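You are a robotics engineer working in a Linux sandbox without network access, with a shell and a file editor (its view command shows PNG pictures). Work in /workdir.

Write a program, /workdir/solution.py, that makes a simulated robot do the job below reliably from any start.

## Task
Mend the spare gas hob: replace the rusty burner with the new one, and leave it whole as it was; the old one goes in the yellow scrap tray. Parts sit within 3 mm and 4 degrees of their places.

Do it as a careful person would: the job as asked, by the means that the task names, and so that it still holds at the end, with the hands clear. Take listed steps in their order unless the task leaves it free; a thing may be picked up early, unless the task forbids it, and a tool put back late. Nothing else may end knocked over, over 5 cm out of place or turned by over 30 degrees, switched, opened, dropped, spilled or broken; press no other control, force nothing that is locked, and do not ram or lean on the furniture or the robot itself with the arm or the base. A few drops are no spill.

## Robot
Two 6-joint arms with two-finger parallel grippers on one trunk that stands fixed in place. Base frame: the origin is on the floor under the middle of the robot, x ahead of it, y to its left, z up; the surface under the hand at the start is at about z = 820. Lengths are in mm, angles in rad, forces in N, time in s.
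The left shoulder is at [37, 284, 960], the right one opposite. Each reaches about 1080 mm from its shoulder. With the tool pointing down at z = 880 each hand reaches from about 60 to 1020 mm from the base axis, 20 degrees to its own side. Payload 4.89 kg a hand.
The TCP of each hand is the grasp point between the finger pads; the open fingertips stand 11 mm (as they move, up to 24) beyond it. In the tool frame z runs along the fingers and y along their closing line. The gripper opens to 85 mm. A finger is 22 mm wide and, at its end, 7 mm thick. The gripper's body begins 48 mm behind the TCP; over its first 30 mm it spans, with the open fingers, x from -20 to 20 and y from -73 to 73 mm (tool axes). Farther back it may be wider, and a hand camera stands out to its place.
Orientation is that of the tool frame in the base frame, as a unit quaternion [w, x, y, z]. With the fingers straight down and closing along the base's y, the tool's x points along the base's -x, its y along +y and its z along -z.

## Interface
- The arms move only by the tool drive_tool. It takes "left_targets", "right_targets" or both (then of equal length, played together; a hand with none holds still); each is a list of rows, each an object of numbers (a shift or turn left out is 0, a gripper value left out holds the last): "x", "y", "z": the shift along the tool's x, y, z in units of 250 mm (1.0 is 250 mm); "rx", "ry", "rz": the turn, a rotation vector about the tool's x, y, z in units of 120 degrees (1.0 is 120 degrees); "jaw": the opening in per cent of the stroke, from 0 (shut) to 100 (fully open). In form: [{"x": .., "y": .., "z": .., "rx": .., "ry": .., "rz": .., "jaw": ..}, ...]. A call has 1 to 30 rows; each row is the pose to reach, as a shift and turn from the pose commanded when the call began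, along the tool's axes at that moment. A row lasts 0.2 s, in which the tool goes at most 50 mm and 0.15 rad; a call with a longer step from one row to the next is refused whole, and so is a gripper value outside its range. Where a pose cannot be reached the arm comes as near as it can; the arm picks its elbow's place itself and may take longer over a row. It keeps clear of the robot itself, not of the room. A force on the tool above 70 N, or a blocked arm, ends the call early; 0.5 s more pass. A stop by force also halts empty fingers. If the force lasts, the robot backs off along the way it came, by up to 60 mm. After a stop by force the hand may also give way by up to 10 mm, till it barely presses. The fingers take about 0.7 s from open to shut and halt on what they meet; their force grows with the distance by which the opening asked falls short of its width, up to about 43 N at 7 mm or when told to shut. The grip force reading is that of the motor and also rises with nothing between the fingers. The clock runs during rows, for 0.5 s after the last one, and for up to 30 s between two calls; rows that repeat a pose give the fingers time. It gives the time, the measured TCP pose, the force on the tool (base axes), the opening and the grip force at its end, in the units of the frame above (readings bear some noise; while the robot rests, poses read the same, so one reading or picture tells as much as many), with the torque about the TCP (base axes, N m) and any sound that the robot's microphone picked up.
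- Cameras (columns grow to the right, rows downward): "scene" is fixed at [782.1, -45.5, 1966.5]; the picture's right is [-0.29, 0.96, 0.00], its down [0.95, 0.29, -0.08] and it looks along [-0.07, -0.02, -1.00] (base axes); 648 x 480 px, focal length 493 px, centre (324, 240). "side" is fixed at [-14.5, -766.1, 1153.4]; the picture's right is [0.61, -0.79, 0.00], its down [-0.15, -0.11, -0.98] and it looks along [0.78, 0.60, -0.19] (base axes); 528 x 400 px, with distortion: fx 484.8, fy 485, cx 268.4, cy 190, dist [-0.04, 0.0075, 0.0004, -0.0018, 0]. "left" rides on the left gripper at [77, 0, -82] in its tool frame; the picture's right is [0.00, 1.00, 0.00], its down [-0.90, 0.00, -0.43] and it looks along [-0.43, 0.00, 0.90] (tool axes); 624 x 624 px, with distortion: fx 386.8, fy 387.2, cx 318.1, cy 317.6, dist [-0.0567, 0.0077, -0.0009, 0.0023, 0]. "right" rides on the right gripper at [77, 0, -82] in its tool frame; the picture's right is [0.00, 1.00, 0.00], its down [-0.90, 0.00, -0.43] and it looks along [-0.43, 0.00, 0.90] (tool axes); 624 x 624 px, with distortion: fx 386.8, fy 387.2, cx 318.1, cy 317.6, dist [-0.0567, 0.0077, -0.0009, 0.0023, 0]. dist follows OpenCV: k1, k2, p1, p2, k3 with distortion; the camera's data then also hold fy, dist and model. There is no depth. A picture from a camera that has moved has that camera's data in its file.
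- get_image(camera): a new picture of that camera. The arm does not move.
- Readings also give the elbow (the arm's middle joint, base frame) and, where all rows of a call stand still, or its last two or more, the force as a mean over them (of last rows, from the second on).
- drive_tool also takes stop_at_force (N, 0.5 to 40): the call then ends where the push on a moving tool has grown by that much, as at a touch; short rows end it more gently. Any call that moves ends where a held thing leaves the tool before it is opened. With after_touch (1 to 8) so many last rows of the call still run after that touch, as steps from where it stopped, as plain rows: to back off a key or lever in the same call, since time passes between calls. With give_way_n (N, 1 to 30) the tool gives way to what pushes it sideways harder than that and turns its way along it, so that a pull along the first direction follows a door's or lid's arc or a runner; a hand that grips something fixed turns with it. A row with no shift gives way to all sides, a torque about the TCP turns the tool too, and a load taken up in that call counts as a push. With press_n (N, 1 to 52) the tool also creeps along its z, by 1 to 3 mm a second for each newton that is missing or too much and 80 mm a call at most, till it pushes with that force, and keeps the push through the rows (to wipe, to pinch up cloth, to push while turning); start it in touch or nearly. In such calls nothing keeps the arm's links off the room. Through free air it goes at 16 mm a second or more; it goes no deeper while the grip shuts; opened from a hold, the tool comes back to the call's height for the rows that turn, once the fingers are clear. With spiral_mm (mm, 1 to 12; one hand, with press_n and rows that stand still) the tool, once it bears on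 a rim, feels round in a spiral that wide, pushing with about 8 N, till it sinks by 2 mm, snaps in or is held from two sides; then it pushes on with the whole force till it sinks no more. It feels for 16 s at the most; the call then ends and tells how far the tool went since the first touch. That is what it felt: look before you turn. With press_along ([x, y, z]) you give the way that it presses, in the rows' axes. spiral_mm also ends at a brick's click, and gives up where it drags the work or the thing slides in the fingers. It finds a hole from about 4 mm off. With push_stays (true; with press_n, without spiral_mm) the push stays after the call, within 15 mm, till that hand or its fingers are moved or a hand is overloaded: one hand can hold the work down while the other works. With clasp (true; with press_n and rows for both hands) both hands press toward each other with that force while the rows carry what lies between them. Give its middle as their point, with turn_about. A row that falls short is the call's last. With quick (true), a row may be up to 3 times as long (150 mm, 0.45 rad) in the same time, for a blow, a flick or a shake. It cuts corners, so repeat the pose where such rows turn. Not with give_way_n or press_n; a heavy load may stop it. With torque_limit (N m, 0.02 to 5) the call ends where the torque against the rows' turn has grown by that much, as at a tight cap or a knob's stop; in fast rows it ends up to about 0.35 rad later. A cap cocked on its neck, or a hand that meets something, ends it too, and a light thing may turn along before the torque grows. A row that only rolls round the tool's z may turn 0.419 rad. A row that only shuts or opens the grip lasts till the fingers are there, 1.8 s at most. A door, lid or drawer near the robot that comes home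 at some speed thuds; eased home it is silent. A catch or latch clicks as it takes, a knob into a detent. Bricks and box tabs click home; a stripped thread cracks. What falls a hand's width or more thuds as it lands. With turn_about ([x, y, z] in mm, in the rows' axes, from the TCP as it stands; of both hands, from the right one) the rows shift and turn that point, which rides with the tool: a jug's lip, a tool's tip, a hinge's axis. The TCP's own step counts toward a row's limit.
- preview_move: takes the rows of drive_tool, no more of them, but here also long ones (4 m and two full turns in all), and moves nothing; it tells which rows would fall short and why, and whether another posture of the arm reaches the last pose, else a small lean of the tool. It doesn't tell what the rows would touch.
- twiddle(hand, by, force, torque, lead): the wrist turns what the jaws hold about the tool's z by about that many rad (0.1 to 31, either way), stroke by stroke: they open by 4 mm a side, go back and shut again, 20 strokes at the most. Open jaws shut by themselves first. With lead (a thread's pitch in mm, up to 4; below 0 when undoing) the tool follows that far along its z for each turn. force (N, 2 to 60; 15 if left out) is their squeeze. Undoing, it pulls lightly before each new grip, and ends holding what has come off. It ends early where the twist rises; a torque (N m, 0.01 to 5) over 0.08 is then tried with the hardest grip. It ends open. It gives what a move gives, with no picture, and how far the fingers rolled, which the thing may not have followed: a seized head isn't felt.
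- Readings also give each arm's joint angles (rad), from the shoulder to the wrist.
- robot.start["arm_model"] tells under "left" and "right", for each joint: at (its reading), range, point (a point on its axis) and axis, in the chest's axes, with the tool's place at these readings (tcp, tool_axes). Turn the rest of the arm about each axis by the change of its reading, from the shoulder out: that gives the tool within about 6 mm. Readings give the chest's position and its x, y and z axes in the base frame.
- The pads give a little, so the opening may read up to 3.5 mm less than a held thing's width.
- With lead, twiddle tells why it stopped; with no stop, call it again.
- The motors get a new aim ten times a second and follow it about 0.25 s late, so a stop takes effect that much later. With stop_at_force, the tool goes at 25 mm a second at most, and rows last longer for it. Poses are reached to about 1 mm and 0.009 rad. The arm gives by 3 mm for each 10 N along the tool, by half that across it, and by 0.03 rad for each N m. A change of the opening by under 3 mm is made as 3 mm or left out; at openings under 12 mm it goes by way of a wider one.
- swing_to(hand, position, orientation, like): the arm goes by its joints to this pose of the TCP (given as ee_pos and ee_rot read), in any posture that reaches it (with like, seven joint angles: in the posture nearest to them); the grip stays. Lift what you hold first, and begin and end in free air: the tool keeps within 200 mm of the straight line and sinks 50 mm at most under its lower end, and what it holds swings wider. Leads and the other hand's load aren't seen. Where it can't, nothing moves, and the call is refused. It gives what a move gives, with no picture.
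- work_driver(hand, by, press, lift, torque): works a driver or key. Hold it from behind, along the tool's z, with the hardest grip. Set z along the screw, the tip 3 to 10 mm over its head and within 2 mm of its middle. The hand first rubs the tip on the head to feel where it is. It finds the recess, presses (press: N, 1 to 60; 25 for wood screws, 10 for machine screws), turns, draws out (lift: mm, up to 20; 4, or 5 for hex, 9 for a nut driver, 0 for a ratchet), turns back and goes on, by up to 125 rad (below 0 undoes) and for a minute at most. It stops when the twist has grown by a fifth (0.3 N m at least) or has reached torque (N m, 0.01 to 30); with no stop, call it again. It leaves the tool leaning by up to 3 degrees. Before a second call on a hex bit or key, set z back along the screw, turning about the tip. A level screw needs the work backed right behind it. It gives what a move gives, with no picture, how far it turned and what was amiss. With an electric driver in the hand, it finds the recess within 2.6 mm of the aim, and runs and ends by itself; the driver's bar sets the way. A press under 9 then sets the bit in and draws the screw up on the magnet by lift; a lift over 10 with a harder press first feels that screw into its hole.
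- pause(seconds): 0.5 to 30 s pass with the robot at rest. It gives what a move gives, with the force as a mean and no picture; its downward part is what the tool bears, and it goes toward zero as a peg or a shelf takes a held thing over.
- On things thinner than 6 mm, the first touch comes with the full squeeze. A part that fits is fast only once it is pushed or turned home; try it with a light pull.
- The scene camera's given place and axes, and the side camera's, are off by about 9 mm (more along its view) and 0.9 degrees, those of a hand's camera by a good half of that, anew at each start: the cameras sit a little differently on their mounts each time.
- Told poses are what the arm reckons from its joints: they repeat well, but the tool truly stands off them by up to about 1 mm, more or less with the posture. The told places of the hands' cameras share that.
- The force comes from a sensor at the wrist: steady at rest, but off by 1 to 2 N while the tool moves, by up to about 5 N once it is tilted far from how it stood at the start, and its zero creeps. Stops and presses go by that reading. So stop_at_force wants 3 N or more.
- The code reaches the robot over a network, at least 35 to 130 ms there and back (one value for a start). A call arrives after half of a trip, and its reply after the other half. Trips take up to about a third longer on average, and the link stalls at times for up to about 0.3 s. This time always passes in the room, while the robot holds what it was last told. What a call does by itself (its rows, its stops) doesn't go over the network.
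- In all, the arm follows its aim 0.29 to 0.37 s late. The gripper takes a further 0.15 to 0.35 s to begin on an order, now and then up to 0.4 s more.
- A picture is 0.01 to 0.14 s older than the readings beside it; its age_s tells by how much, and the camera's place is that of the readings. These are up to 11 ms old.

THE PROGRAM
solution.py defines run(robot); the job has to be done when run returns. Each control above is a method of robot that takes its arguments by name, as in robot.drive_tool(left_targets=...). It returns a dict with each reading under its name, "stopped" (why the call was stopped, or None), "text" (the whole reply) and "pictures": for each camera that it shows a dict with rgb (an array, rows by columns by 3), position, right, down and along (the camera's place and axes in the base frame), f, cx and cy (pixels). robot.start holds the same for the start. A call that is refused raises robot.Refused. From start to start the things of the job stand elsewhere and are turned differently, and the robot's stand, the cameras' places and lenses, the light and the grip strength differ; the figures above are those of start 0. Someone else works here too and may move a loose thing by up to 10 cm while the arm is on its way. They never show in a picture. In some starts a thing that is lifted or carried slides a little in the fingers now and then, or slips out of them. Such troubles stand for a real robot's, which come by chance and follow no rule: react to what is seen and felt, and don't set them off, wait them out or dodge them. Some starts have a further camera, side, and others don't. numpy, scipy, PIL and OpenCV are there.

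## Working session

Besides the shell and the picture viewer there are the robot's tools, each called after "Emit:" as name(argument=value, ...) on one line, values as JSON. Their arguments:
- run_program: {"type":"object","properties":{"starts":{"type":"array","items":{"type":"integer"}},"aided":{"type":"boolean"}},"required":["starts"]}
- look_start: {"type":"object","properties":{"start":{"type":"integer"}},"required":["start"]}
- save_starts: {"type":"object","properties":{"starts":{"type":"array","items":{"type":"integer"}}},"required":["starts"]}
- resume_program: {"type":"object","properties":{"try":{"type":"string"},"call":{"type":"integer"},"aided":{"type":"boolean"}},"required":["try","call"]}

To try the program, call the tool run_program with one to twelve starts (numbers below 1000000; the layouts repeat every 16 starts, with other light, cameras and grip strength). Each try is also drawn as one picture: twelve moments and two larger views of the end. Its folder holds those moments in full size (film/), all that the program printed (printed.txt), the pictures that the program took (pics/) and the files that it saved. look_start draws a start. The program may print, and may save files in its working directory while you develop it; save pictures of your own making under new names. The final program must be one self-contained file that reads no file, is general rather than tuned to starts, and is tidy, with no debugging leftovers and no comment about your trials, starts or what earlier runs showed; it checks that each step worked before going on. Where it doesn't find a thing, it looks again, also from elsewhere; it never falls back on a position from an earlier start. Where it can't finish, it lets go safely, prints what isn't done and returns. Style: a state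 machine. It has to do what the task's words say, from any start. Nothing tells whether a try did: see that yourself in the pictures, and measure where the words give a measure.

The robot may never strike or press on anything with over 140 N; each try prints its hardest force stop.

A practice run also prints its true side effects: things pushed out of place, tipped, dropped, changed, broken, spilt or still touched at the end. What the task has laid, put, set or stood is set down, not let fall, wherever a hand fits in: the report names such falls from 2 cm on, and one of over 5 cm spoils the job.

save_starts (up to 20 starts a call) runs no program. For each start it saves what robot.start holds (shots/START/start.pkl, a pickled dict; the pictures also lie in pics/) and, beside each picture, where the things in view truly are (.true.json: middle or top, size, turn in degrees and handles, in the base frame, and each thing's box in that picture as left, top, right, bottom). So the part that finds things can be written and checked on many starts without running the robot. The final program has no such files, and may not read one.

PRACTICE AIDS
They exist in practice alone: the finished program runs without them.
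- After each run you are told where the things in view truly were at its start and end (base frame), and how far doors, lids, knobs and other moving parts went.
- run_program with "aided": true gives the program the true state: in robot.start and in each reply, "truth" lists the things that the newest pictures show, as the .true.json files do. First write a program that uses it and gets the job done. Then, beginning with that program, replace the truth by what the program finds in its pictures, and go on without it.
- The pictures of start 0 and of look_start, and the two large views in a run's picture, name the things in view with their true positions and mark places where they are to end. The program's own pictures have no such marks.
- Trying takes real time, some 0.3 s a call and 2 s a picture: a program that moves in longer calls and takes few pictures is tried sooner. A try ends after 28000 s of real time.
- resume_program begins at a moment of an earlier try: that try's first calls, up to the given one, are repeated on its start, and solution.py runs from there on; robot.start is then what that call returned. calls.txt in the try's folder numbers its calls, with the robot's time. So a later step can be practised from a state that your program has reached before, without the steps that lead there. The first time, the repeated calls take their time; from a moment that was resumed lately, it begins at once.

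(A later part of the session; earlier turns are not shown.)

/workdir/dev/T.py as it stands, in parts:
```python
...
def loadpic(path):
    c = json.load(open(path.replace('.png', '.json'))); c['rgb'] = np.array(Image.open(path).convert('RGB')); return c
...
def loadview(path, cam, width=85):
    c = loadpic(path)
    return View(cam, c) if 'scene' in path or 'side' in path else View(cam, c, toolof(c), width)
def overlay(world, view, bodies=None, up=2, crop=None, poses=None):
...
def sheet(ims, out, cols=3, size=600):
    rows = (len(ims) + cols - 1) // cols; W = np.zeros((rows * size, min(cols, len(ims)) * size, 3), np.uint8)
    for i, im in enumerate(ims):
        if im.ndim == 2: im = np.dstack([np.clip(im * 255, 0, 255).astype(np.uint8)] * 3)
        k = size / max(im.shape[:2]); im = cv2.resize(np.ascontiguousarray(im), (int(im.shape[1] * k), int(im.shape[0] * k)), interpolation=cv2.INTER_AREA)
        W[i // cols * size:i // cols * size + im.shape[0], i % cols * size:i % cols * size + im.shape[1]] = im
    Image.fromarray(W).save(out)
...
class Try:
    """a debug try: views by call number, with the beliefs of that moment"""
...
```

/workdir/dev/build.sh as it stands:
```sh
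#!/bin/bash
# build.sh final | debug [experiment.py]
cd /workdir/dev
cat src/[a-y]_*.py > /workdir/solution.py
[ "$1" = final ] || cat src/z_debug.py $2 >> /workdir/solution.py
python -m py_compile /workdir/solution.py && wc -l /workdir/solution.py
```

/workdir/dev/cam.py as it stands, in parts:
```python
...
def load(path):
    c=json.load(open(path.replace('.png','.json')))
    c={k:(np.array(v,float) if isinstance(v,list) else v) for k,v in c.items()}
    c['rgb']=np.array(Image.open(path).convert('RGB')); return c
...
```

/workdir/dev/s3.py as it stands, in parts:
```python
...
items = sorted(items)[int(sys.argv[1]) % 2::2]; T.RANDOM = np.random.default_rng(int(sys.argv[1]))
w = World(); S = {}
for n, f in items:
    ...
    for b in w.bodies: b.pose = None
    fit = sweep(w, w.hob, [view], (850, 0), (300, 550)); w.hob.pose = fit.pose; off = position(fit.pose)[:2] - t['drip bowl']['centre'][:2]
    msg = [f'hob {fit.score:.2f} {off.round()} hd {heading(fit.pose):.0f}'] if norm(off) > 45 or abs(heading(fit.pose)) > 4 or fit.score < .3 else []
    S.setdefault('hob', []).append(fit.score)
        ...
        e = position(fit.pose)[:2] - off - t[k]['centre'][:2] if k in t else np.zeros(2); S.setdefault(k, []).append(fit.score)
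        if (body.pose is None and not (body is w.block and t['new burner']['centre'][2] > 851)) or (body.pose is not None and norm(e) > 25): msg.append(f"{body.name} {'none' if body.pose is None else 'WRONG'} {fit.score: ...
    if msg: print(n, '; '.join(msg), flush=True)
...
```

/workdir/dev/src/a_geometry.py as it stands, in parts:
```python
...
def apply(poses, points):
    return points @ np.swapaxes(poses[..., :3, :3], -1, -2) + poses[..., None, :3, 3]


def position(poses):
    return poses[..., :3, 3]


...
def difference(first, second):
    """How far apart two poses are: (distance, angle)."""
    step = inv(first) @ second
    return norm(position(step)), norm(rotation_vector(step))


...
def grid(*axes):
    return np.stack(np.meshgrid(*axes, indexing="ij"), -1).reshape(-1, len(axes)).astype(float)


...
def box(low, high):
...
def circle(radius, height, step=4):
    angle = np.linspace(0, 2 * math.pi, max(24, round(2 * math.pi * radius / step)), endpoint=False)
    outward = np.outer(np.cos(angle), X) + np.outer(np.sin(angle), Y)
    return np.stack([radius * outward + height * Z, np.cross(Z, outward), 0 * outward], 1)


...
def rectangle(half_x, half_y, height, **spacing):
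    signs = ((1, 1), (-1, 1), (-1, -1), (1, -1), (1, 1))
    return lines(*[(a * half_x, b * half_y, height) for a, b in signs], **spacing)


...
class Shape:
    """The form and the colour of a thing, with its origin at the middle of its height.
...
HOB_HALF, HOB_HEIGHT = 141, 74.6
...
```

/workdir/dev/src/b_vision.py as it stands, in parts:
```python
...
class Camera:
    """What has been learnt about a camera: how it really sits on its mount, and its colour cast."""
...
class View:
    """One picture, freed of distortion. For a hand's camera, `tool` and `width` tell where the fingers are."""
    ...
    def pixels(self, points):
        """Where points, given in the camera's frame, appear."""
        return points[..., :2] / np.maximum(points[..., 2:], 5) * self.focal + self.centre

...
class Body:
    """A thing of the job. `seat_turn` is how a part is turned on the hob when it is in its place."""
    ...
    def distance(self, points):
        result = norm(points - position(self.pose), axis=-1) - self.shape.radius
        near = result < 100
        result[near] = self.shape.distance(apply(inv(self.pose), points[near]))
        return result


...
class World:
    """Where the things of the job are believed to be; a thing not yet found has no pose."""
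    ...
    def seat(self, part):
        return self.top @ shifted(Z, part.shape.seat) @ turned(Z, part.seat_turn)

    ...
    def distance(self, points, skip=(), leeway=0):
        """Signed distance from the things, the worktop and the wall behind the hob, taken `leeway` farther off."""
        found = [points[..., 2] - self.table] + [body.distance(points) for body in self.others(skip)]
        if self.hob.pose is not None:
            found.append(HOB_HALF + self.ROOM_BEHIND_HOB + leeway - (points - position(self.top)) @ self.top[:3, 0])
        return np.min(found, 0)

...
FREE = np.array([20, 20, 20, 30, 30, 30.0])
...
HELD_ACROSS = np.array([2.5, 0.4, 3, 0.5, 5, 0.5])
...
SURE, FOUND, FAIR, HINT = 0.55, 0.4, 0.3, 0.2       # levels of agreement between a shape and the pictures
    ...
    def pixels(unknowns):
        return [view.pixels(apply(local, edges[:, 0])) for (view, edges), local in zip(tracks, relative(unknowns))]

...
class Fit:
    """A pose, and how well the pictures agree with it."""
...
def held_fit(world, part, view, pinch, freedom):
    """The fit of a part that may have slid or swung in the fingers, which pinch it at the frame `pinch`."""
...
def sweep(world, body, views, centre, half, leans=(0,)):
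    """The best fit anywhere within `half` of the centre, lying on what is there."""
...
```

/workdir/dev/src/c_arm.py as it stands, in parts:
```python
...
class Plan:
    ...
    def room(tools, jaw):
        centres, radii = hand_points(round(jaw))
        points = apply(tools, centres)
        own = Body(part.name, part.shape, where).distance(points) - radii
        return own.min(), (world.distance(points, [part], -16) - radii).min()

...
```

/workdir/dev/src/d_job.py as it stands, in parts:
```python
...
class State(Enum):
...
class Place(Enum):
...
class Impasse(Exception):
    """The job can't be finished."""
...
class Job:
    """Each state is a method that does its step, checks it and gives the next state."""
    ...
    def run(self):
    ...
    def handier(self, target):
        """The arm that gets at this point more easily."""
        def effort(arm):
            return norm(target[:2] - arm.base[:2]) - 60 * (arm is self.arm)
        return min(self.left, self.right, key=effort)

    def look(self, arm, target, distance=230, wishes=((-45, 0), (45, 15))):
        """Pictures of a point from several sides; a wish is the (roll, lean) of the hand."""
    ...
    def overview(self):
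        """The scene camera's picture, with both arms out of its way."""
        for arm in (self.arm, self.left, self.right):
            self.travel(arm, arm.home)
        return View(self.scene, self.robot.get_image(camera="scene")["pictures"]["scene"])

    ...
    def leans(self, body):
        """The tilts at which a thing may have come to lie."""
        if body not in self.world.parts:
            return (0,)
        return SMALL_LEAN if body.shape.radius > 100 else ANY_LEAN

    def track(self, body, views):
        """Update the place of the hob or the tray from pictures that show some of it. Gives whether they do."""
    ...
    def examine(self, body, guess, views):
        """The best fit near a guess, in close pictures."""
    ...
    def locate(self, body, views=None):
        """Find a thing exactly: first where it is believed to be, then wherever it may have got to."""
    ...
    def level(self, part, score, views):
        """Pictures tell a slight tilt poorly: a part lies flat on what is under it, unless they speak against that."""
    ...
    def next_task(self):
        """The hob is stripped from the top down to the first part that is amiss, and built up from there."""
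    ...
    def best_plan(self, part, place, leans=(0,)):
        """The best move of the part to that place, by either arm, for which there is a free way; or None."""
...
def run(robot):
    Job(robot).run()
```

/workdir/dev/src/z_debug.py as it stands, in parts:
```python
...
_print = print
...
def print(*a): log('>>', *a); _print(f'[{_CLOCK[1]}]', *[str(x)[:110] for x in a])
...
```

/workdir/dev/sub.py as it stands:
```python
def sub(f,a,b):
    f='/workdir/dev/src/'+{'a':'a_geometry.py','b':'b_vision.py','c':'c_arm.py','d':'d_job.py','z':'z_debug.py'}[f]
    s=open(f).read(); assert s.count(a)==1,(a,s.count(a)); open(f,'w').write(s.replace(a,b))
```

```bash
cd /workdir/dev; python - <<'E'
from sub import sub
sub('a','''def tray_shape():
''','''def whole_hob_shape():
    """The hob with its parts on it, as it looks from afar."""
    edges = [rectangle(HOB_HALF, HOB_HALF, 0, step=7, inset=6), circle(84, 13, 9), circle(27, 22, 9)]
    case = box((-HOB_HALF, -HOB_HALF, -HOB_HEIGHT), (HOB_HALF, HOB_HALF, 0))
    return Shape(case, edges, HOB_HALF, (-HOB_HEIGHT, 0), "red", 90)


def tray_shape():
''')
sub('b','[body] + world.parts) > 8]','[body] + world.parts) > 10]')
sub('d','''        view = self.overview()
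        if world.hob.pose is None:
            fit = sweep(world, world.hob, [view], (850, 0), (300, 550))
            world.hob.pose = fit.pose
            if fit.score < HINT:
                world.hob.pose = None
                self.locate(world.hob)
            for part in (world.old, world.bowl, world.cap, world.support):
                part.pose = world.seat(part)
''','''        view = self.overview()
        for body in world.bodies:
            body.pose = None
        world.hob.pose = self.find_hob(view)
        for part in (world.old, world.bowl, world.cap, world.support):
            part.pose = world.seat(part)
''')
sub('d','''    def study_hob(self, arm, first):
''','''    def find_hob(self, overview):
        """The hob's rough pose, from the scene camera's picture or else from high over the worktop."""
        world, whole = self.world, Body("gas hob", whole_hob_shape())
        fit = sweep(world, whole, [overview], (850, 0), (300, 550))
        for target in grid([800], (-100, -400, 200), [world.table]):
            if fit.score < FAIR or self.mishaps > 1 and target[1] == -100:
                for view in self.look(self.handier(target), target, 460, ((0, 15),)):
                    fit = max(fit, sweep(world, whole, [view], target, 250))
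        if fit.score < FAIR:
            raise Impasse("the gas hob is nowhere to be seen")
        return fit.pose

    def study_hob(self, arm, first):
''')
sub('d',' or self.mishaps > 1 and target[1] == -100','')
sub('d','''the rusty burner isn't {Place.TRAY.value}''','''the rusty burner isn't seen {Place.TRAY.value}''')
sub('d','''the {part.name} isn't {Place.SEAT.value}''','''the {part.name} isn't seen {Place.SEAT.value}''')
E
sed -i "s/fit = sweep(w, w.hob, \[view\], (850, 0), (300, 550))/fit = sweep(w, WH, [view], (850, 0), (300, 550))/; s/^w = World(); S = {}/w = World(); S = {}; WH = Body('h', whole_hob_shape())/; s/fit.score < .3 else/fit.score < .4 else/" s3.py
(python s3.py 0 runs > o0.txt &  python s3.py 1 runs > o1.txt; wait); cat o0.txt o1.txt; (python s3.py 2 0 > o0.txt &  python s3.py 3 0 > o1.txt; wait); cat o0.txt o1.txt
```

```text
17 hob 0.40 [ 17. -11.] hd 1; scrap tray none 0.39 [ 8. -8.]
39 hob 0.33 [ 4. 29.] hd 1
52 wooden block none 0.17 [ -12. -718.]
62 hob 0.34 [2. 2.] hd 0
116 hob 0.29 [10. 10.] hd -1
128 hob 0.31 [-8.  3.] hd 1
130 hob 0.38 [ 1. 11.] hd -0
41 {'hob': [0.29, 0.38, 0.51], 'gas hob leaflet': [0.52, 0.57, 0.66], 'scrap tray': [0.39, 0.59, 0.74], 'new burner': [0.61, 0.72, 0.78], 'wooden block': [0.17, 0.38, 0.74]}
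6 hob 0.39 [ 35. -19.] hd 0
24 scrap tray none 0.32 [-10.   2.]
31 hob 0.38 [-2. 21.] hd 1
38 hob 0.39 [21. -1.] hd 0
59 hob 0.35 [-7. 17.] hd 1
119 hob 0.39 [-12.  -5.] hd -1
125 hob 0.35 [7. 5.] hd -0
129 hob 0.36 [19. 12.] hd 1
41 {'hob': [0.35, 0.39, 0.51], 'gas hob leaflet': [0.57, 0.63, 0.69], 'scrap tray': [0.32, 0.55, 0.69], 'new burner': [0.65, 0.69, 0.76], 'wooden block': [0.23, 0.29, 0.67]}
2 hob 0.34 [-1. 17.] hd 1
6 hob 0.33 [ 34. -19.] hd 0
8 hob 0.38 [-6.  8.] hd -1
10 scrap tray none 0.13 [-5.  4.]
14 hob 0.36 [-9. -2.] hd -0
202 leaflet WRONG 0.46 [   5. -110.]; scrap tray none 0.32 [  9. -10.]
216 hob 0.22 [17. 34.] hd 3
18 {'hob': [0.22, 0.34, 0.44], 'gas hob leaflet': [0.46, 0.49, 0.57], 'scrap tray': [0.13, 0.39, 0.74], 'new burner': [0.72, 0.75, 0.78], 'wooden block': [0.36, 0.54, 0.72]}
11 scrap tray none 0.19 [ 1. 95.]
13 hob 0.39 [3. 1.] hd 1
215 scrap tray none 0.26 [-45.  14.]
219 hob 0.40 [14.  1.] hd 1; scrap tray none 0.23 [  6. -54.]; wooden block none 0.20 [  50. -741.]
18 {'hob': [0.39, 0.4, 0.48], 'gas hob leaflet': [0.4, 0.45, 0.6], 'scrap tray': [0.19, 0.25, 0.73], 'new burner': [0.69, 0.7, 0.72], 'wooden block': [0.2, 0.24, 0.39]}
```

```bash
cd /workdir/dev; python - <<'E'
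from sub import sub
sub('d','''        if fit.score < FAIR:
            raise Impasse("the gas hob is nowhere to be seen")
''','''        if fit.score < HINT:
            raise Impasse("the gas hob is nowhere to be seen")
''')
E
cat > s4.py <<'E'
from T import *
w = World(); WH = Body('h', whole_hob_shape()); ims = []
for f in ['/workdir/shots/216/pics/000_scene.png', '/workdir/shots/202/pics/000_scene.png'] + [sorted(glob.glob(f'/workdir/runs/02*_start{n}/pics/*scene.png'))[1] for n in (116, 128, 125, 149)]:
    view = loadview(f, Camera('scene')); fit = sweep(w, WH, [view], (850, 0), (300, 550)); ims.append(overlay(w, view, [WH], poses=[fit.pose]))
    c = loadpic(f); px = view.pixels(apply(inv(view.pose) @ fit.pose, grid((-160, 160), (-160, 160), (-40, 45))))
    cv2.fillConvexPoly(c['rgb'], cv2.convexHull(px.astype(np.int32)), (90, 70, 60))
    v2 = View(view.camera, c); other = sweep(w, WH, [v2], (850, 0), (300, 550)); print(round(fit.score, 2), 'false', round(other.score, 2), position(other.pose))
sheet(ims, 'v.png', 3, 520)
E
python s4.py
```

```text
0.28 false 0.11 [ 916.1  -334.12  857.77]
0.46 false 0.13 [ 874.5  -514.05  857.11]
0.29 false 0.09 [ 919.16 -496.37  858.25]
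0.31 false 0.11 [ 903.1  -413.52  856.97]
0.35 false 0.13 [ 902.75 -398.65  857.33]
0.52 false 0.08 [ 993.13 -485.34  856.68]
```

View /workdir/dev/v.png

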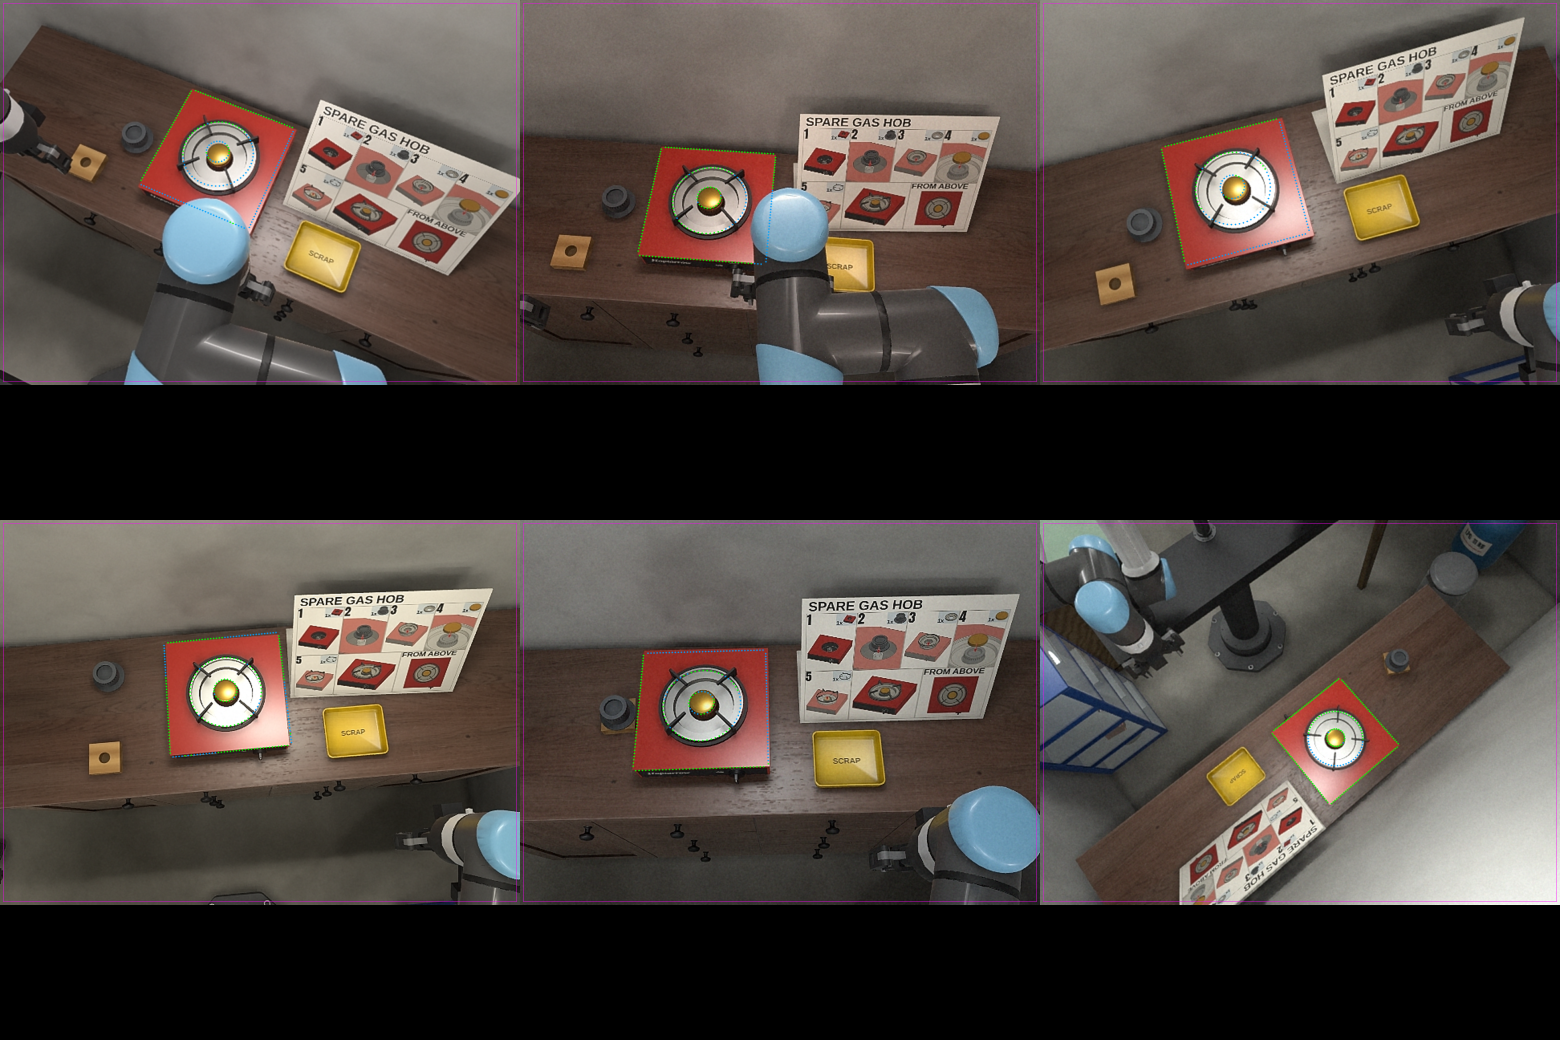

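```bash
cd /workdir/dev; cat > e5.py <<'E'

# ======== EXPERIMENT: survey fallbacks
def EXPERIMENT(job):
    g = globals(); variant = int(abs(job.robot.start['left_ee_pos'][0]) * 10) % 3
    real, learn, n = g['sweep'], g['learn_camera'], [0]
    def blind(world, body, views, *a, **k):
        fit = real(world, body, views, *a, **k)
        if views[0].tool is None and body.name in ({0: ('gas hob',), 1: ('scrap tray', 'new burner')}.get(variant, ())): fit.score = 0
        elif views[0].tool is not None and body.name != 'pan support': _print(' hand', body.name, round(fit.score, 2), position(fit.pose))
        return fit
    def flaky(*a, **k):
        n[0] += 1
        return learn(*a, **k) and not (variant == 2 and n[0] in (1, 3))
    g['sweep'], g['learn_camera'] = blind, flaky
    job.choose = lambda: State.END
    _print('variant', variant); job.run()
    for b in (job.world.hob, job.world.tray, job.world.new, job.world.leaflet): _print(b.name, None if b.pose is None else position(b.pose), end='; ')
E
./build.sh debug e5.py; python - <<'E'
import pickle
print({n:int(abs(pickle.load(open(f'/workdir/shots/{n}/start.pkl','rb'))['left_ee_pos'][0])*10)%3 for n in range(200,220)})
E
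```

```text
1794 /workdir/solution.py
{200: 0, 201: 1, 202: 1, 203: 2, 204: 1, 205: 1, 206: 0, 207: 0, 208: 0, 209: 2, 210: 0, 211: 1, 212: 0, 213: 1, 214: 0, 215: 0, 216: 1, 217: 2, 218: 2, 219: 2}
```

```bash
cd /workdir/dev; sed -i "s/^    _print('variant', variant)/    g['_sys'] = None; _print('variant', variant)/" e5.py; sed -i "s/g\['_sys'\] = None; //" e5.py; ./build.sh debug e5.py; tail -5 /workdir/solution.py
```

```text
1794 /workdir/solution.py
        return learn(*a, **k) and not (variant == 2 and n[0] in (1, 3))
    g['sweep'], g['learn_camera'] = blind, flaky
    job.choose = lambda: State.END
    _print('variant', variant); job.run()
    for b in (job.world.hob, job.world.tray, job.world.new, job.world.leaflet): _print(b.name, None if b.pose is None else position(b.pose), end='; ')
```

Emit:
run_program(starts=[149,200,210,202,204,213,203], aided=true)

```text
start 149: the program ran to its end; ended at 71 s after 43 calls; force stops 0; side effects: none; picture: runs/031_start149/film.png
truly, at the start (base frame, mm): new burner middle [779.0, 195.0, 854.0], turned -117.0 degrees; drip bowl middle [851.0, -150.0, 895.0], turned -90.0 degrees; flame cap middle [851.0, -150.0, 911.0], turned -90.0 degrees; pan support middle [851.0, -150.0, 915.0], turned -90.0 degrees; rusty burner middle [851.0, -150.0, 880.0], turned -90.0 degrees; yellow scrap tray top [741.0, -460.0, 824.0], turned -90.0 degrees; scrap tray middle [741.0, -460.0, 835.0], turned -90.0 degrees; spare hob knob middle [702.0, -220.0, 860.0], turned to 0.0 degrees (shut 0.0, open 90.0); wooden block middle [779.0, 195.0, 832.0], turned -117.0 degrees; gas hob leaflet middle [948.0, -553.0, 953.0], turned -90.0 degrees
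truly, at the end (base frame, mm): new burner middle [779.0, 195.0, 854.0], turned -117.0 degrees; drip bowl middle [851.0, -150.0, 895.0], turned -90.0 degrees; flame cap middle [851.0, -150.0, 911.0], turned -90.0 degrees; pan support middle [851.0, -150.0, 915.0], turned -90.0 degrees; rusty burner middle [851.0, -150.0, 880.0], turned -90.0 degrees; yellow scrap tray top [741.0, -460.0, 824.0], turned -90.0 degrees; wooden block middle [779.0, 195.0, 832.0], turned -117.0 degrees; spare gas hob middle [851.0, -150.0, 857.0], turned -90.0 degrees; spare hob knob middle [702.0, -220.0, 860.0], turned to 0.0 degrees (shut 0.0, open 90.0); top left dish cupboard drawer middle [771.0, -65.0, 647.0], slid to 0.0 (shut 0.0, open 308.0); scrap tray middle [741.0, -460.0, 835.0], turned -90.0 degrees
truly, parts that move: spare hob knob turns from 0 (shut) to 90 (open) degrees: 0 at the start, 0 to 0 on the way, 0 at the end; top left dish cupboard drawer slides from 0 (shut) to 308 (open) mm: 0 at the start, 0 to 0 on the way, 0 at the end
variant 0
 hand gas hob 0.4 [ 851.5 -147.8  858.6]
gas hob [ 851.5 -149.2  857.9]; scrap tray [ 742.2 -462.2  836.7]; new burner [779.9 195.7 855.1]; leaflet [1001.6 -551.6  953.4]; moves 0 cpu 12 ['237656', '52476']

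start 200: the program ran to its end; ended at 76 s after 46 calls; force stops 0; side effects: none; picture: runs/031_start200/film.png
truly, at the start (base frame, mm): new burner middle [785.0, 175.0, 848.0], turned 12.0 degrees; drip bowl middle [801.0, -50.0, 895.0], turned -90.0 degrees; flame cap middle [801.0, -50.0, 911.0], turned -90.0 degrees; pan support middle [801.0, -50.0, 915.0], turned -90.0 degrees; rusty burner middle [801.0, -50.0, 880.0], turned -90.0 degrees; yellow scrap tray top [691.0, -360.0, 824.0], turned -90.0 degrees; wooden block middle [676.0, 260.0, 832.0], turned -90.0 degrees; spare hob knob middle [652.0, -120.0, 860.0], turned to 0.0 degrees (shut 0.0, open 90.0); scrap tray middle [691.0, -360.0, 835.0], turned -90.0 degrees; spare gas hob middle [801.0, -50.0, 857.0], turned -90.0 degrees
truly, at the end (base frame, mm): new burner middle [785.0, 175.0, 848.0], turned 12.0 degrees; drip bowl middle [801.0, -50.0, 895.0], turned -90.0 degrees; flame cap middle [801.0, -50.0, 911.0], turned -90.0 degrees; pan support middle [801.0, -50.0, 915.0], turned -90.0 degrees; rusty burner middle [801.0, -50.0, 880.0], turned -90.0 degrees; yellow scrap tray top [691.0, -360.0, 824.0], turned -90.0 degrees; wooden block middle [676.0, 260.0, 832.0], turned -90.0 degrees; spare gas hob middle [801.0, -50.0, 857.0], turned -90.0 degrees; spare hob knob middle [652.0, -120.0, 860.0], turned to 0.0 degrees (shut 0.0, open 90.0); top left dish cupboard drawer middle [721.0, 35.0, 647.0], slid to 0.0 (shut 0.0, open 308.0); scrap tray middle [691.0, -360.0, 835.0], turned -90.0 degrees
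truly, parts that move: spare hob knob turns from 0 (shut) to 90 (open) degrees: 0 at the start, 0 to 0 on the way, 0 at the end; top left dish cupboard drawer slides from 0 (shut) to 308 (open) mm: 0 at the start, 0 to 0 on the way, 0 at the end
variant 0
 hand gas hob 0.48 [800.3 -50.7 857.5]
gas hob [798.5 -50.8 857.2]; scrap tray [ 689.8 -361.   834.7]; new burner [783.8 174.3 847.6]; leaflet [ 869.6 -437.7  950.7]; moves 0 cpu 12 ['240136', '52324']

start 210: the program ran to its end; ended at 72 s after 45 calls; force stops 0; side effects: none; picture: runs/031_start210/film.png
truly, at the start (base frame, mm): new burner middle [741.0, 52.0, 848.0], turned 89.0 degrees; drip bowl middle [901.0, -150.0, 895.0], turned -90.0 degrees; flame cap middle [901.0, -150.0, 911.0], turned -90.0 degrees; pan support middle [901.0, -150.0, 915.0], turned -90.0 degrees; rusty burner middle [901.0, -150.0, 880.0], turned -90.0 degrees; yellow scrap tray top [791.0, -460.0, 824.0], turned -90.0 degrees; spare hob knob middle [752.0, -220.0, 860.0], turned to 0.0 degrees (shut 0.0, open 90.0)
truly, at the end (base frame, mm): new burner middle [741.0, 52.0, 848.0], turned 89.0 degrees; drip bowl middle [901.0, -150.0, 895.0], turned -90.0 degrees; flame cap middle [901.0, -150.0, 911.0], turned -90.0 degrees; pan support middle [901.0, -150.0, 915.0], turned -90.0 degrees; rusty burner middle [901.0, -150.0, 880.0], turned -90.0 degrees; yellow scrap tray top [791.0, -460.0, 824.0], turned -90.0 degrees; wooden block middle [776.0, 160.0, 832.0], turned -90.0 degrees; spare gas hob middle [901.0, -150.0, 857.0], turned -90.0 degrees; spare hob knob middle [752.0, -220.0, 860.0], turned to 0.0 degrees (shut 0.0, open 90.0); top left dish cupboard drawer middle [821.0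, -65.0, 647.0], slid to 0.0 (shut 0.0, open 308.0)
truly, parts that move: spare hob knob turns from 0 (shut) to 90 (open) degrees: 0 at the start, 0 to 0 on the way, 0 at the end; top left dish cupboard drawer slides from 0 (shut) to 308 (open) mm: 0 at the start, 0 to 0 on the way, 0 at the end
variant 0
 hand gas hob 0.44 [ 894.7 -155.1  857.3]
gas hob [ 902.7 -149.1  858.4]; scrap tray [ 791.3 -460.8  835.5]; new burner [742.4  52.7 849. ]; leaflet [ 986.  -586.6  952.8]; moves 0 cpu 12 ['241480', '52448']

start 202: the program ran to its end; ended at 283 s after 160 calls; force stops 0; side effects: none; picture: runs/031_start202/film.png
truly, at the start (base frame, mm): new burner middle [807.0, 180.0, 848.0], turned -174.0 degrees; drip bowl middle [801.0, -50.0, 895.0], turned -90.0 degrees; flame cap middle [801.0, -50.0, 911.0], turned -90.0 degrees; pan support middle [801.0, -50.0, 915.0], turned -90.0 degrees; rusty burner middle [801.0, -50.0, 880.0], turned -90.0 degrees; yellow scrap tray top [691.0, -360.0, 824.0], turned -90.0 degrees; spare hob knob middle [652.0, -120.0, 860.0], turned to 0.0 degrees (shut 0.0, open 90.0); scrap tray middle [691.0, -360.0, 835.0], turned -90.0 degrees; wooden block middle [676.0, 260.0, 832.0], turned -90.0 degrees
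truly, at the end (base frame, mm): new burner middle [807.0, 180.0, 848.0], turned -174.0 degrees; drip bowl middle [801.0, -50.0, 895.0], turned -90.0 degrees; flame cap middle [801.0, -50.0, 911.0], turned -90.0 degrees; pan support middle [801.0, -50.0, 915.0], turned -90.0 degrees; rusty burner middle [801.0, -50.0, 880.0], turned -90.0 degrees; yellow scrap tray top [691.0, -360.0, 824.0], turned -90.0 degrees; scrap tray middle [691.0, -360.0, 835.0], turned -90.0 degrees; gas hob leaflet middle [885.0, -453.0, 953.0], turned -86.0 degrees; spare hob knob middle [652.0, -120.0, 860.0], turned to 0.0 degrees (shut 0.0, open 90.0); top right dish cupboard drawer middle [721.0, -335.0, 647.0], slid to 0.0 (shut 0.0, open 308.0); spare gas hob middle [801.0, -50.0, 857.0], turned -90.0 degrees; wooden block middle [676.0, 260.0, 832.0], turned -90.0 degrees
truly, parts that move: spare hob knob turns from 0 (shut) to 90 (open) degrees: 0 at the start, 0 to 0 on the way, 0 at the end; top left dish cupboard drawer slides from 0 (shut) to 308 (open) mm: 0 at the start, 0 to 0 on the way, 0 at the end; top right dish cupboard drawer slides from 0 (shut) to 308 (open) mm: 0 at the start, 0 to 0 on the way, 0 at the end
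variant 1
 hand new burner 0.19 [ 768.5 -411.2  897.7]
 hand new burner 0.22 [ 805.9 -434.3  902.6]
 hand new burner 0.24 [ 806.7 -411.4  893.1]
 hand new burner 0.22 [ 779.2 -102.1  939.5]
 hand new burner 0.22 [765.2 -73.5 967.3]
 hand new burner 0.3 [ 843.8 -577.7  881.6]
 hand new burner 0.27 [ 875.4 -594.9  982. ]
 hand new burner 0.21 [ 900.3 -191.6 1008.9]
 hand new burner 0.17 [ 915.7 -198.7 1069.5]
 hand new burner 0.22 [ 864.9 -595.5  991.6]
 hand new burner 0.21 [ 881.9 -601.3  983.6]
 hand new burner 0.27 [965.9 -47.3 912.6]
 hand new burner 0.29 [1001.4  -22.3  852.7]
 hand new burner 0.25 [ 979.1 -782.6  871.9]
 hand new burner 0.29 [ 997.5 -785.7  842.3]
 hand new burner 0.74 [808.1 181.5 847.9]
 hand scrap tray 0.82 [ 691.7 -359.2  834.1]
gas hob [801.5 -49.4 857.2]; scrap tray [ 691.8 -359.4  834.2]; new burner [807.3 181.3 848.5]; leaflet [ 884.8 -446.3  952.8]; moves 0 cpu 43 ['281104', '52284']

start 204: the program ran to its end; ended at 171 s after 102 calls; force stops 0; side effects: none; picture: runs/031_start204/film.png
truly, at the start (base frame, mm): new burner middle [921.0, 82.0, 848.0], turned -104.0 degrees; drip bowl middle [801.0, -150.0, 895.0], turned -90.0 degrees; flame cap middle [801.0, -150.0, 911.0], turned -90.0 degrees; pan support middle [801.0, -150.0, 915.0], turned -90.0 degrees; rusty burner middle [801.0, -150.0, 880.0], turned -90.0 degrees; yellow scrap tray top [691.0, -460.0, 824.0], turned -90.0 degrees; spare hob knob middle [652.0, -220.0, 860.0], turned to 0.0 degrees (shut 0.0, open 90.0); scrap tray middle [691.0, -460.0, 835.0], turned -90.0 degrees; wooden block middle [676.0, 160.0, 832.0], turned -90.0 degrees
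truly, at the end (base frame, mm): new burner middle [921.0, 82.0, 848.0], turned -104.0 degrees; drip bowl middle [801.0, -150.0, 895.0], turned -90.0 degrees; flame cap middle [801.0, -150.0, 911.0], turned -90.0 degrees; pan support middle [801.0, -150.0, 915.0], turned -90.0 degrees; rusty burner middle [801.0, -150.0, 880.0], turned -90.0 degrees; yellow scrap tray top [691.0, -460.0, 824.0], turned -90.0 degrees; scrap tray middle [691.0, -460.0, 835.0], turned -90.0 degrees; gas hob leaflet middle [888.0, -560.0, 953.0], turned -91.0 degrees; spare hob knob middle [652.0, -220.0, 860.0], turned to 0.0 degrees (shut 0.0, open 90.0); top right dish cupboard drawer middle [721.0, -435.0, 647.0], slid to 0.0 (shut 0.0, open 308.0); spare gas hob middle [801.0, -150.0, 857.0], turned -90.0 degrees; wooden block middle [676.0, 160.0, 832.0], turned -90.0 degrees
truly, parts that move: spare hob knob turns from 0 (shut) to 90 (open) degrees: 0 at the start, 0 to 0 on the way, 0 at the end; top left dish cupboard drawer slides from 0 (shut) to 308 (open) mm: 0 at the start, 0 to 0 on the way, 0 at the end; top right dish cupboard drawer slides from 0 (shut) to 308 (open) mm: 0 at the start, 0 to 0 on the way, 0 at the end
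variant 1
 hand new burner 0.2 [ 803.2 -202.   924.8]
 hand new burner 0.18 [ 775.9 -169.9  962.7]
 hand new burner 0.21 [ 814.2 -528.1  892.5]
 hand new burner 0.21 [ 814.8 -510.7  892.5]
 hand new burner 0.22 [ 823.6 -155.6  961.6]
 hand new burner 0.2 [ 796.6 -143.   973.8]
 hand new burner 0.33 [ 836.6 -692.7  869.7]
 hand new burner 0.2 [ 875.9 -702.1  979. ]
 hand scrap tray 0.8 [ 690.6 -459.9  834.5]
gas hob [ 800.5 -149.8  857.5]; scrap tray [ 690.5 -459.9  834.6]; new burner [ 846.9 -689.   868.1]; leaflet [ 888.1 -560.5  954.8]; moves 0 cpu 27 ['277984', '52540']

start 213: the program ran to its end; ended at 253 s after 151 calls; force stops 0; side effects: none; picture: runs/031_start213/film.png
truly, at the start (base frame, mm): new burner middle [779.0, 195.0, 854.0], turned -117.0 degrees; drip bowl middle [851.0, -150.0, 895.0], turned -90.0 degrees; flame cap middle [851.0, -150.0, 911.0], turned -90.0 degrees; pan support middle [851.0, -150.0, 915.0], turned -90.0 degrees; rusty burner middle [851.0, -150.0, 880.0], turned -90.0 degrees; yellow scrap tray top [741.0, -460.0, 824.0], turned -90.0 degrees; wooden block middle [779.0, 195.0, 832.0], turned -117.0 degrees; spare hob knob middle [702.0, -220.0, 860.0], turned to 0.0 degrees (shut 0.0, open 90.0)
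truly, at the end (base frame, mm): new burner middle [779.0, 195.0, 854.0], turned -117.0 degrees; drip bowl middle [851.0, -150.0, 895.0], turned -90.0 degrees; flame cap middle [851.0, -150.0, 911.0], turned -90.0 degrees; pan support middle [851.0, -150.0, 915.0], turned -90.0 degrees; rusty burner middle [851.0, -150.0, 880.0], turned -90.0 degrees; yellow scrap tray top [741.0, -460.0, 824.0], turned -90.0 degrees; scrap tray middle [741.0, -460.0, 835.0], turned -90.0 degrees; gas hob leaflet middle [948.0, -553.0, 953.0], turned -90.0 degrees; spare hob knob middle [702.0, -220.0, 860.0], turned to 0.0 degrees (shut 0.0, open 90.0); top right dish cupboard drawer middle [771.0, -435.0, 647.0], slid to 0.0 (shut 0.0, open 308.0); spare gas hob middle [851.0, -150.0, 857.0], turned -90.0 degrees
truly, parts that move: spare hob knob turns from 0 (shut) to 90 (open) degrees: 0 at the start, 0 to 0 on the way, 0 at the end; top left dish cupboard drawer slides from 0 (shut) to 308 (open) mm: 0 at the start, 0 to 0 on the way, 0 at the end; top right dish cupboard drawer slides from 0 (shut) to 308 (open) mm: 0 at the start, 0 to 0 on the way, 0 at the end
variant 1
 hand new burner 0.22 [ 606.5 -625.6  861.4]
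 hand new burner 0.18 [ 562.7 -643.8  869.7]
 hand new burner 0.24 [ 775.1 -171.4  940.7]
 hand new burner 0.18 [ 799.1 -166.6  959.1]
 hand new burner 0.22 [ 581.3 -819.5  854.2]
 hand new burner 0.15 [ 550.  -852.8  857.7]
 hand new burner 0.18 [ 796.6 -139.3  957.2]
 hand new burner 0.15 [ 868.8 -525.9  908.4]
 hand new burner 0.18 [ 964.6 -166.9  925.1]
 hand new burner 0.21 [ 938.9 -803.4  967. ]
 hand new burner 0.25 [ 948.4 -796.4 1038.5]
 hand new burner 0.24 [ 969.3 -144.9  909.7]
 hand new burner 0.21 [1017.4 -154.8  907.2]
 hand new burner 0.76 [780.  194.7 853.7]
 hand scrap tray 0.79 [ 740.7 -459.6  834.7]
gas hob [ 851.  -149.9  857.8]; scrap tray [ 741.  -459.7  834.7]; new burner [779.7 194.2 854.4]; leaflet [ 948.3 -548.4  952.7]; moves 0 cpu 40 ['278408', '52324']

start 203: the program ran to its end; ended at 161 s after 94 calls; force stops 0; side effects: none; picture: runs/031_start203/film.png
truly, at the start (base frame, mm): new burner middle [829.0, 200.0, 848.0], turned -105.0 degrees; drip bowl middle [801.0, -50.0, 895.0], turned -90.0 degrees; flame cap middle [801.0, -50.0, 911.0], turned -90.0 degrees; pan support middle [801.0, -50.0, 915.0], turned -90.0 degrees; rusty burner middle [801.0, -50.0, 880.0], turned -90.0 degrees; yellow scrap tray top [691.0, -360.0, 824.0], turned -90.0 degrees; spare hob knob middle [652.0, -120.0, 860.0], turned to 0.0 degrees (shut 0.0, open 90.0); scrap tray middle [691.0, -360.0, 835.0], turned -90.0 degrees; wooden block middle [676.0, 260.0, 832.0], turned -90.0 degrees; spare gas hob middle [801.0, -50.0, 857.0], turned -90.0 degrees; gas hob leaflet middle [878.0, -474.0, 953.0], turned -90.0 degrees
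truly, at the end (base frame, mm): new burner middle [829.0, 200.0, 848.0], turned -105.0 degrees; drip bowl middle [801.0, -50.0, 895.0], turned -90.0 degrees; flame cap middle [801.0, -50.0, 911.0], turned -90.0 degrees; pan support middle [801.0, -50.0, 915.0], turned -90.0 degrees; rusty burner middle [801.0, -50.0, 880.0], turned -90.0 degrees; yellow scrap tray top [691.0, -360.0, 824.0], turned -90.0 degrees; wooden block middle [676.0, 260.0, 832.0], turned -90.0 degrees; spare gas hob middle [801.0, -50.0, 857.0], turned -90.0 degrees; top left dish cupboard drawer middle [721.0, 35.0, 647.0], slid to 0.0 (shut 0.0, open 308.0); spare hob knob middle [652.0, -120.0, 860.0], turned to 0.0 degrees (shut 0.0, open 90.0); scrap tray middle [691.0, -360.0, 835.0], turned -90.0 degrees
truly, parts that move: spare hob knob turns from 0 (shut) to 90 (open) degrees: 0 at the start, 0 to 0 on the way, 0 at the end; top left dish cupboard drawer slides from 0 (shut) to 308 (open) mm: 0 at the start, 0 to 0 on the way, 0 at the end
variant 2
[18] survey: the pictures of the hob don't agree
[52] survey: the pictures of the hob don't agree
gas hob [800.7 -50.1 856.8]; scrap tray [ 689.8 -361.2  834.4]; new burner [829.9 200.1 847.7]; leaflet [ 878.  -474.   952.9]; moves 0 cpu 27 ['240496', '52492']
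```

```bash
cd /workdir/dev; python - <<'E'
from sub import sub
sub('b','''        seeds = seeds[world.distance(position(seeds), [body] + world.parts) > 10]
''','''        room = partial(world.distance, skip=[body] + world.parts)
        corners = apply(seeds, grid(*zip(-shape.half, shape.half)))
        seeds = seeds[(room(position(seeds)) > 10) & (room(corners).min(-1) > -20)]
''')
sub('d','''        """Find a thing exactly: first where it is believed to be, then wherever it may have got to."""
        fit = Fit(0, body.pose)
''','''        """Find a thing exactly: first where it is believed to be, then wherever it may have got to.

        A weak fit ends the search early only if it is near where the thing was believed to be.
        """
        believed, fit = body.pose, Fit(0, body.pose)
''')
sub('d','''            if fit.score > FOUND or count >= 3 and fit.score > FAIR:
                break
''','''            is_near = believed is not None and difference(believed, fit.pose)[0] < 130
            if fit.score > FOUND or count >= 3 and fit.score > FAIR and is_near:
                break
''')
E
sed -i 's/norm(e) > 25/norm(e) > 20/; s/fit.score < .4 else/fit.score < .27 else/' s3.py
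for k in 4 6; do (python s3.py $k runs > o0.txt &  python s3.py $((k+1)) runs > o1.txt; wait); cat o0.txt o1.txt; done; sed -n '/def locate/,/def level/p' src/d_job.py
```

```text
52 wooden block none 0.12 [ -11. -717.]
104 scrap tray WRONG 0.48 [-25.   5.]
44 {'hob': [0.32, 0.4, 0.54], 'gas hob leaflet': [0.44, 0.58, 0.64], 'scrap tray': [0.41, 0.6, 0.72], 'new burner': [0.63, 0.73, 0.78], 'wooden block': [0.12, 0.41, 0.74]}
24 scrap tray none 0.36 [12.  1.]
147 scrap tray WRONG 0.49 [21.  2.]
44 {'hob': [0.32, 0.36, 0.51], 'gas hob leaflet': [0.55, 0.61, 0.69], 'scrap tray': [0.36, 0.59, 0.72], 'new burner': [0.65, 0.69, 0.75], 'wooden block': [0.25, 0.32, 0.67]}
52 wooden block none 0.19 [   3. -717.]
116 hob 0.25 [1. 9.] hd -1
44 {'hob': [0.25, 0.34, 0.47], 'gas hob leaflet': [0.33, 0.59, 0.67], 'scrap tray': [0.46, 0.6, 0.72], 'new burner': [0.61, 0.72, 0.77], 'wooden block': [0.19, 0.45, 0.73]}
24 scrap tray none 0.37 [13.  1.]
31 hob 0.27 [-3. 21.] hd 1
44 {'hob': [0.27, 0.33, 0.46], 'gas hob leaflet': [0.55, 0.61, 0.68], 'scrap tray': [0.37, 0.57, 0.69], 'new burner': [0.66, 0.69, 0.75], 'wooden block': [0.17, 0.31, 0.67]}
    def locate(self, body, views=None):
        """Find a thing exactly: first where it is believed to be, then wherever it may have got to.

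        A weak fit ends the search early only if it is near where the thing was believed to be.
        """
        believed, fit = body.pose, Fit(0, body.pose)
        if body.pose is not None:
            centre = position(body.pose)
            views = views or self.look(self.handier(centre), centre)
            fit = self.examine(body, body.pose, views)
        for count, hint in enumerate(self.hints(body) if fit.score < SURE else ()):
            if hint.score > HINT:
                body.pose, centre = hint.pose, position(hint.pose)
                closer = self.look(self.handier(centre), centre, 230, ((-25, 20), (65, 0)))
                other = self.examine(body, hint.pose, closer)
                fit, views = (other, closer) if other > fit else (fit, views)
                body.pose = fit.pose
            is_near = believed is not None and difference(believed, fit.pose)[0] < 130
            if fit.score > FOUND or count >= 3 and fit.score > FAIR and is_near:
                break
        if fit.score < FAIR:
            raise Impasse(f"the {body.name} is nowhere to be seen")
        body.pose = fit.pose
        if body in self.world.parts and not 25 < tilt(body.pose) < 155:
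            self.level(body, fit.score, views)

    def level(self, part, score, views):
```

```bash
cd /workdir/dev; python - <<'E'
from sub import sub
sub('b','''    freedom = FREE if len(leans) > 1''','''    if not len(seeds):
        return Fit(0, body.pose)
    freedom = FREE if len(leans) > 1''')
E
cat > f1.py <<'E'
"""fuzz: the searches on pictures that don't show the thing, to see that none of them breaks down"""
from T import *
import traceback
rng = np.random.default_rng(int(sys.argv[1])); t = Try(['026_start', '025_start'][int(sys.argv[1]) % 2]); calls = [c for c in sorted(t.by)[14:] if t.by[c][0]['cam'] != 'scene']
class R: start = pickle.load(open('/workdir/shots/0/start.pkl', 'rb')); Refused = KeyError
job = Job(R); bad = 0
for k in range(int(sys.argv[2])):
    cs = rng.choice(calls, rng.integers(1, 3)); views = [t.view(c) for c in cs]; job.world = w = t.world(cs[0]); job.stack = [w.new, w.bowl, w.cap, w.support]
    b = rng.choice(w.parts + [w.tray, w.tray, w.hob]); job.part = b if b in w.parts else None
    c = np.array([rng.uniform(500, 1100), rng.uniform(-900, 600), 860]) if k % 3 else position(w.hob.pose)
    try:
        f = sweep(w, b, views, c, 120, job.leans(b)[:4])
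        if f.pose is not None: g = job.examine(b, f.pose, views)
        if b in w.parts:
            b.pose = g.pose; job.level(b, g.score, views); held_fit(w, b, views[0], b.pose, HELD_ACROSS)
            job.next_task(); job.best_plan(b, rng.choice(list(Place))); job.shunned = []
        else: job.track(b, views)
    except Exception: bad += 1; print(b.name, c, traceback.format_exc()[-700:], flush=True)
print('bad', bad)
E
(timeout 500 python f1.py 0 70 > o0.txt 2>&1 & timeout 500 python f1.py 1 70 > o1.txt 2>&1; wait); head -c 2500 o0.txt; head -c 2500 o1.txt
```

```text
bad 0
bad 0
```

```bash
cd /workdir/dev; ./build.sh final; cp /workdir/solution.py final_v3.py; awk 'length > 120' /workdir/solution.py; grep -nE "DEBUG|EXPERIMENT|truth|open\(|pickle" /workdir/solution.py
```

```text
1718 /workdir/solution.py
```

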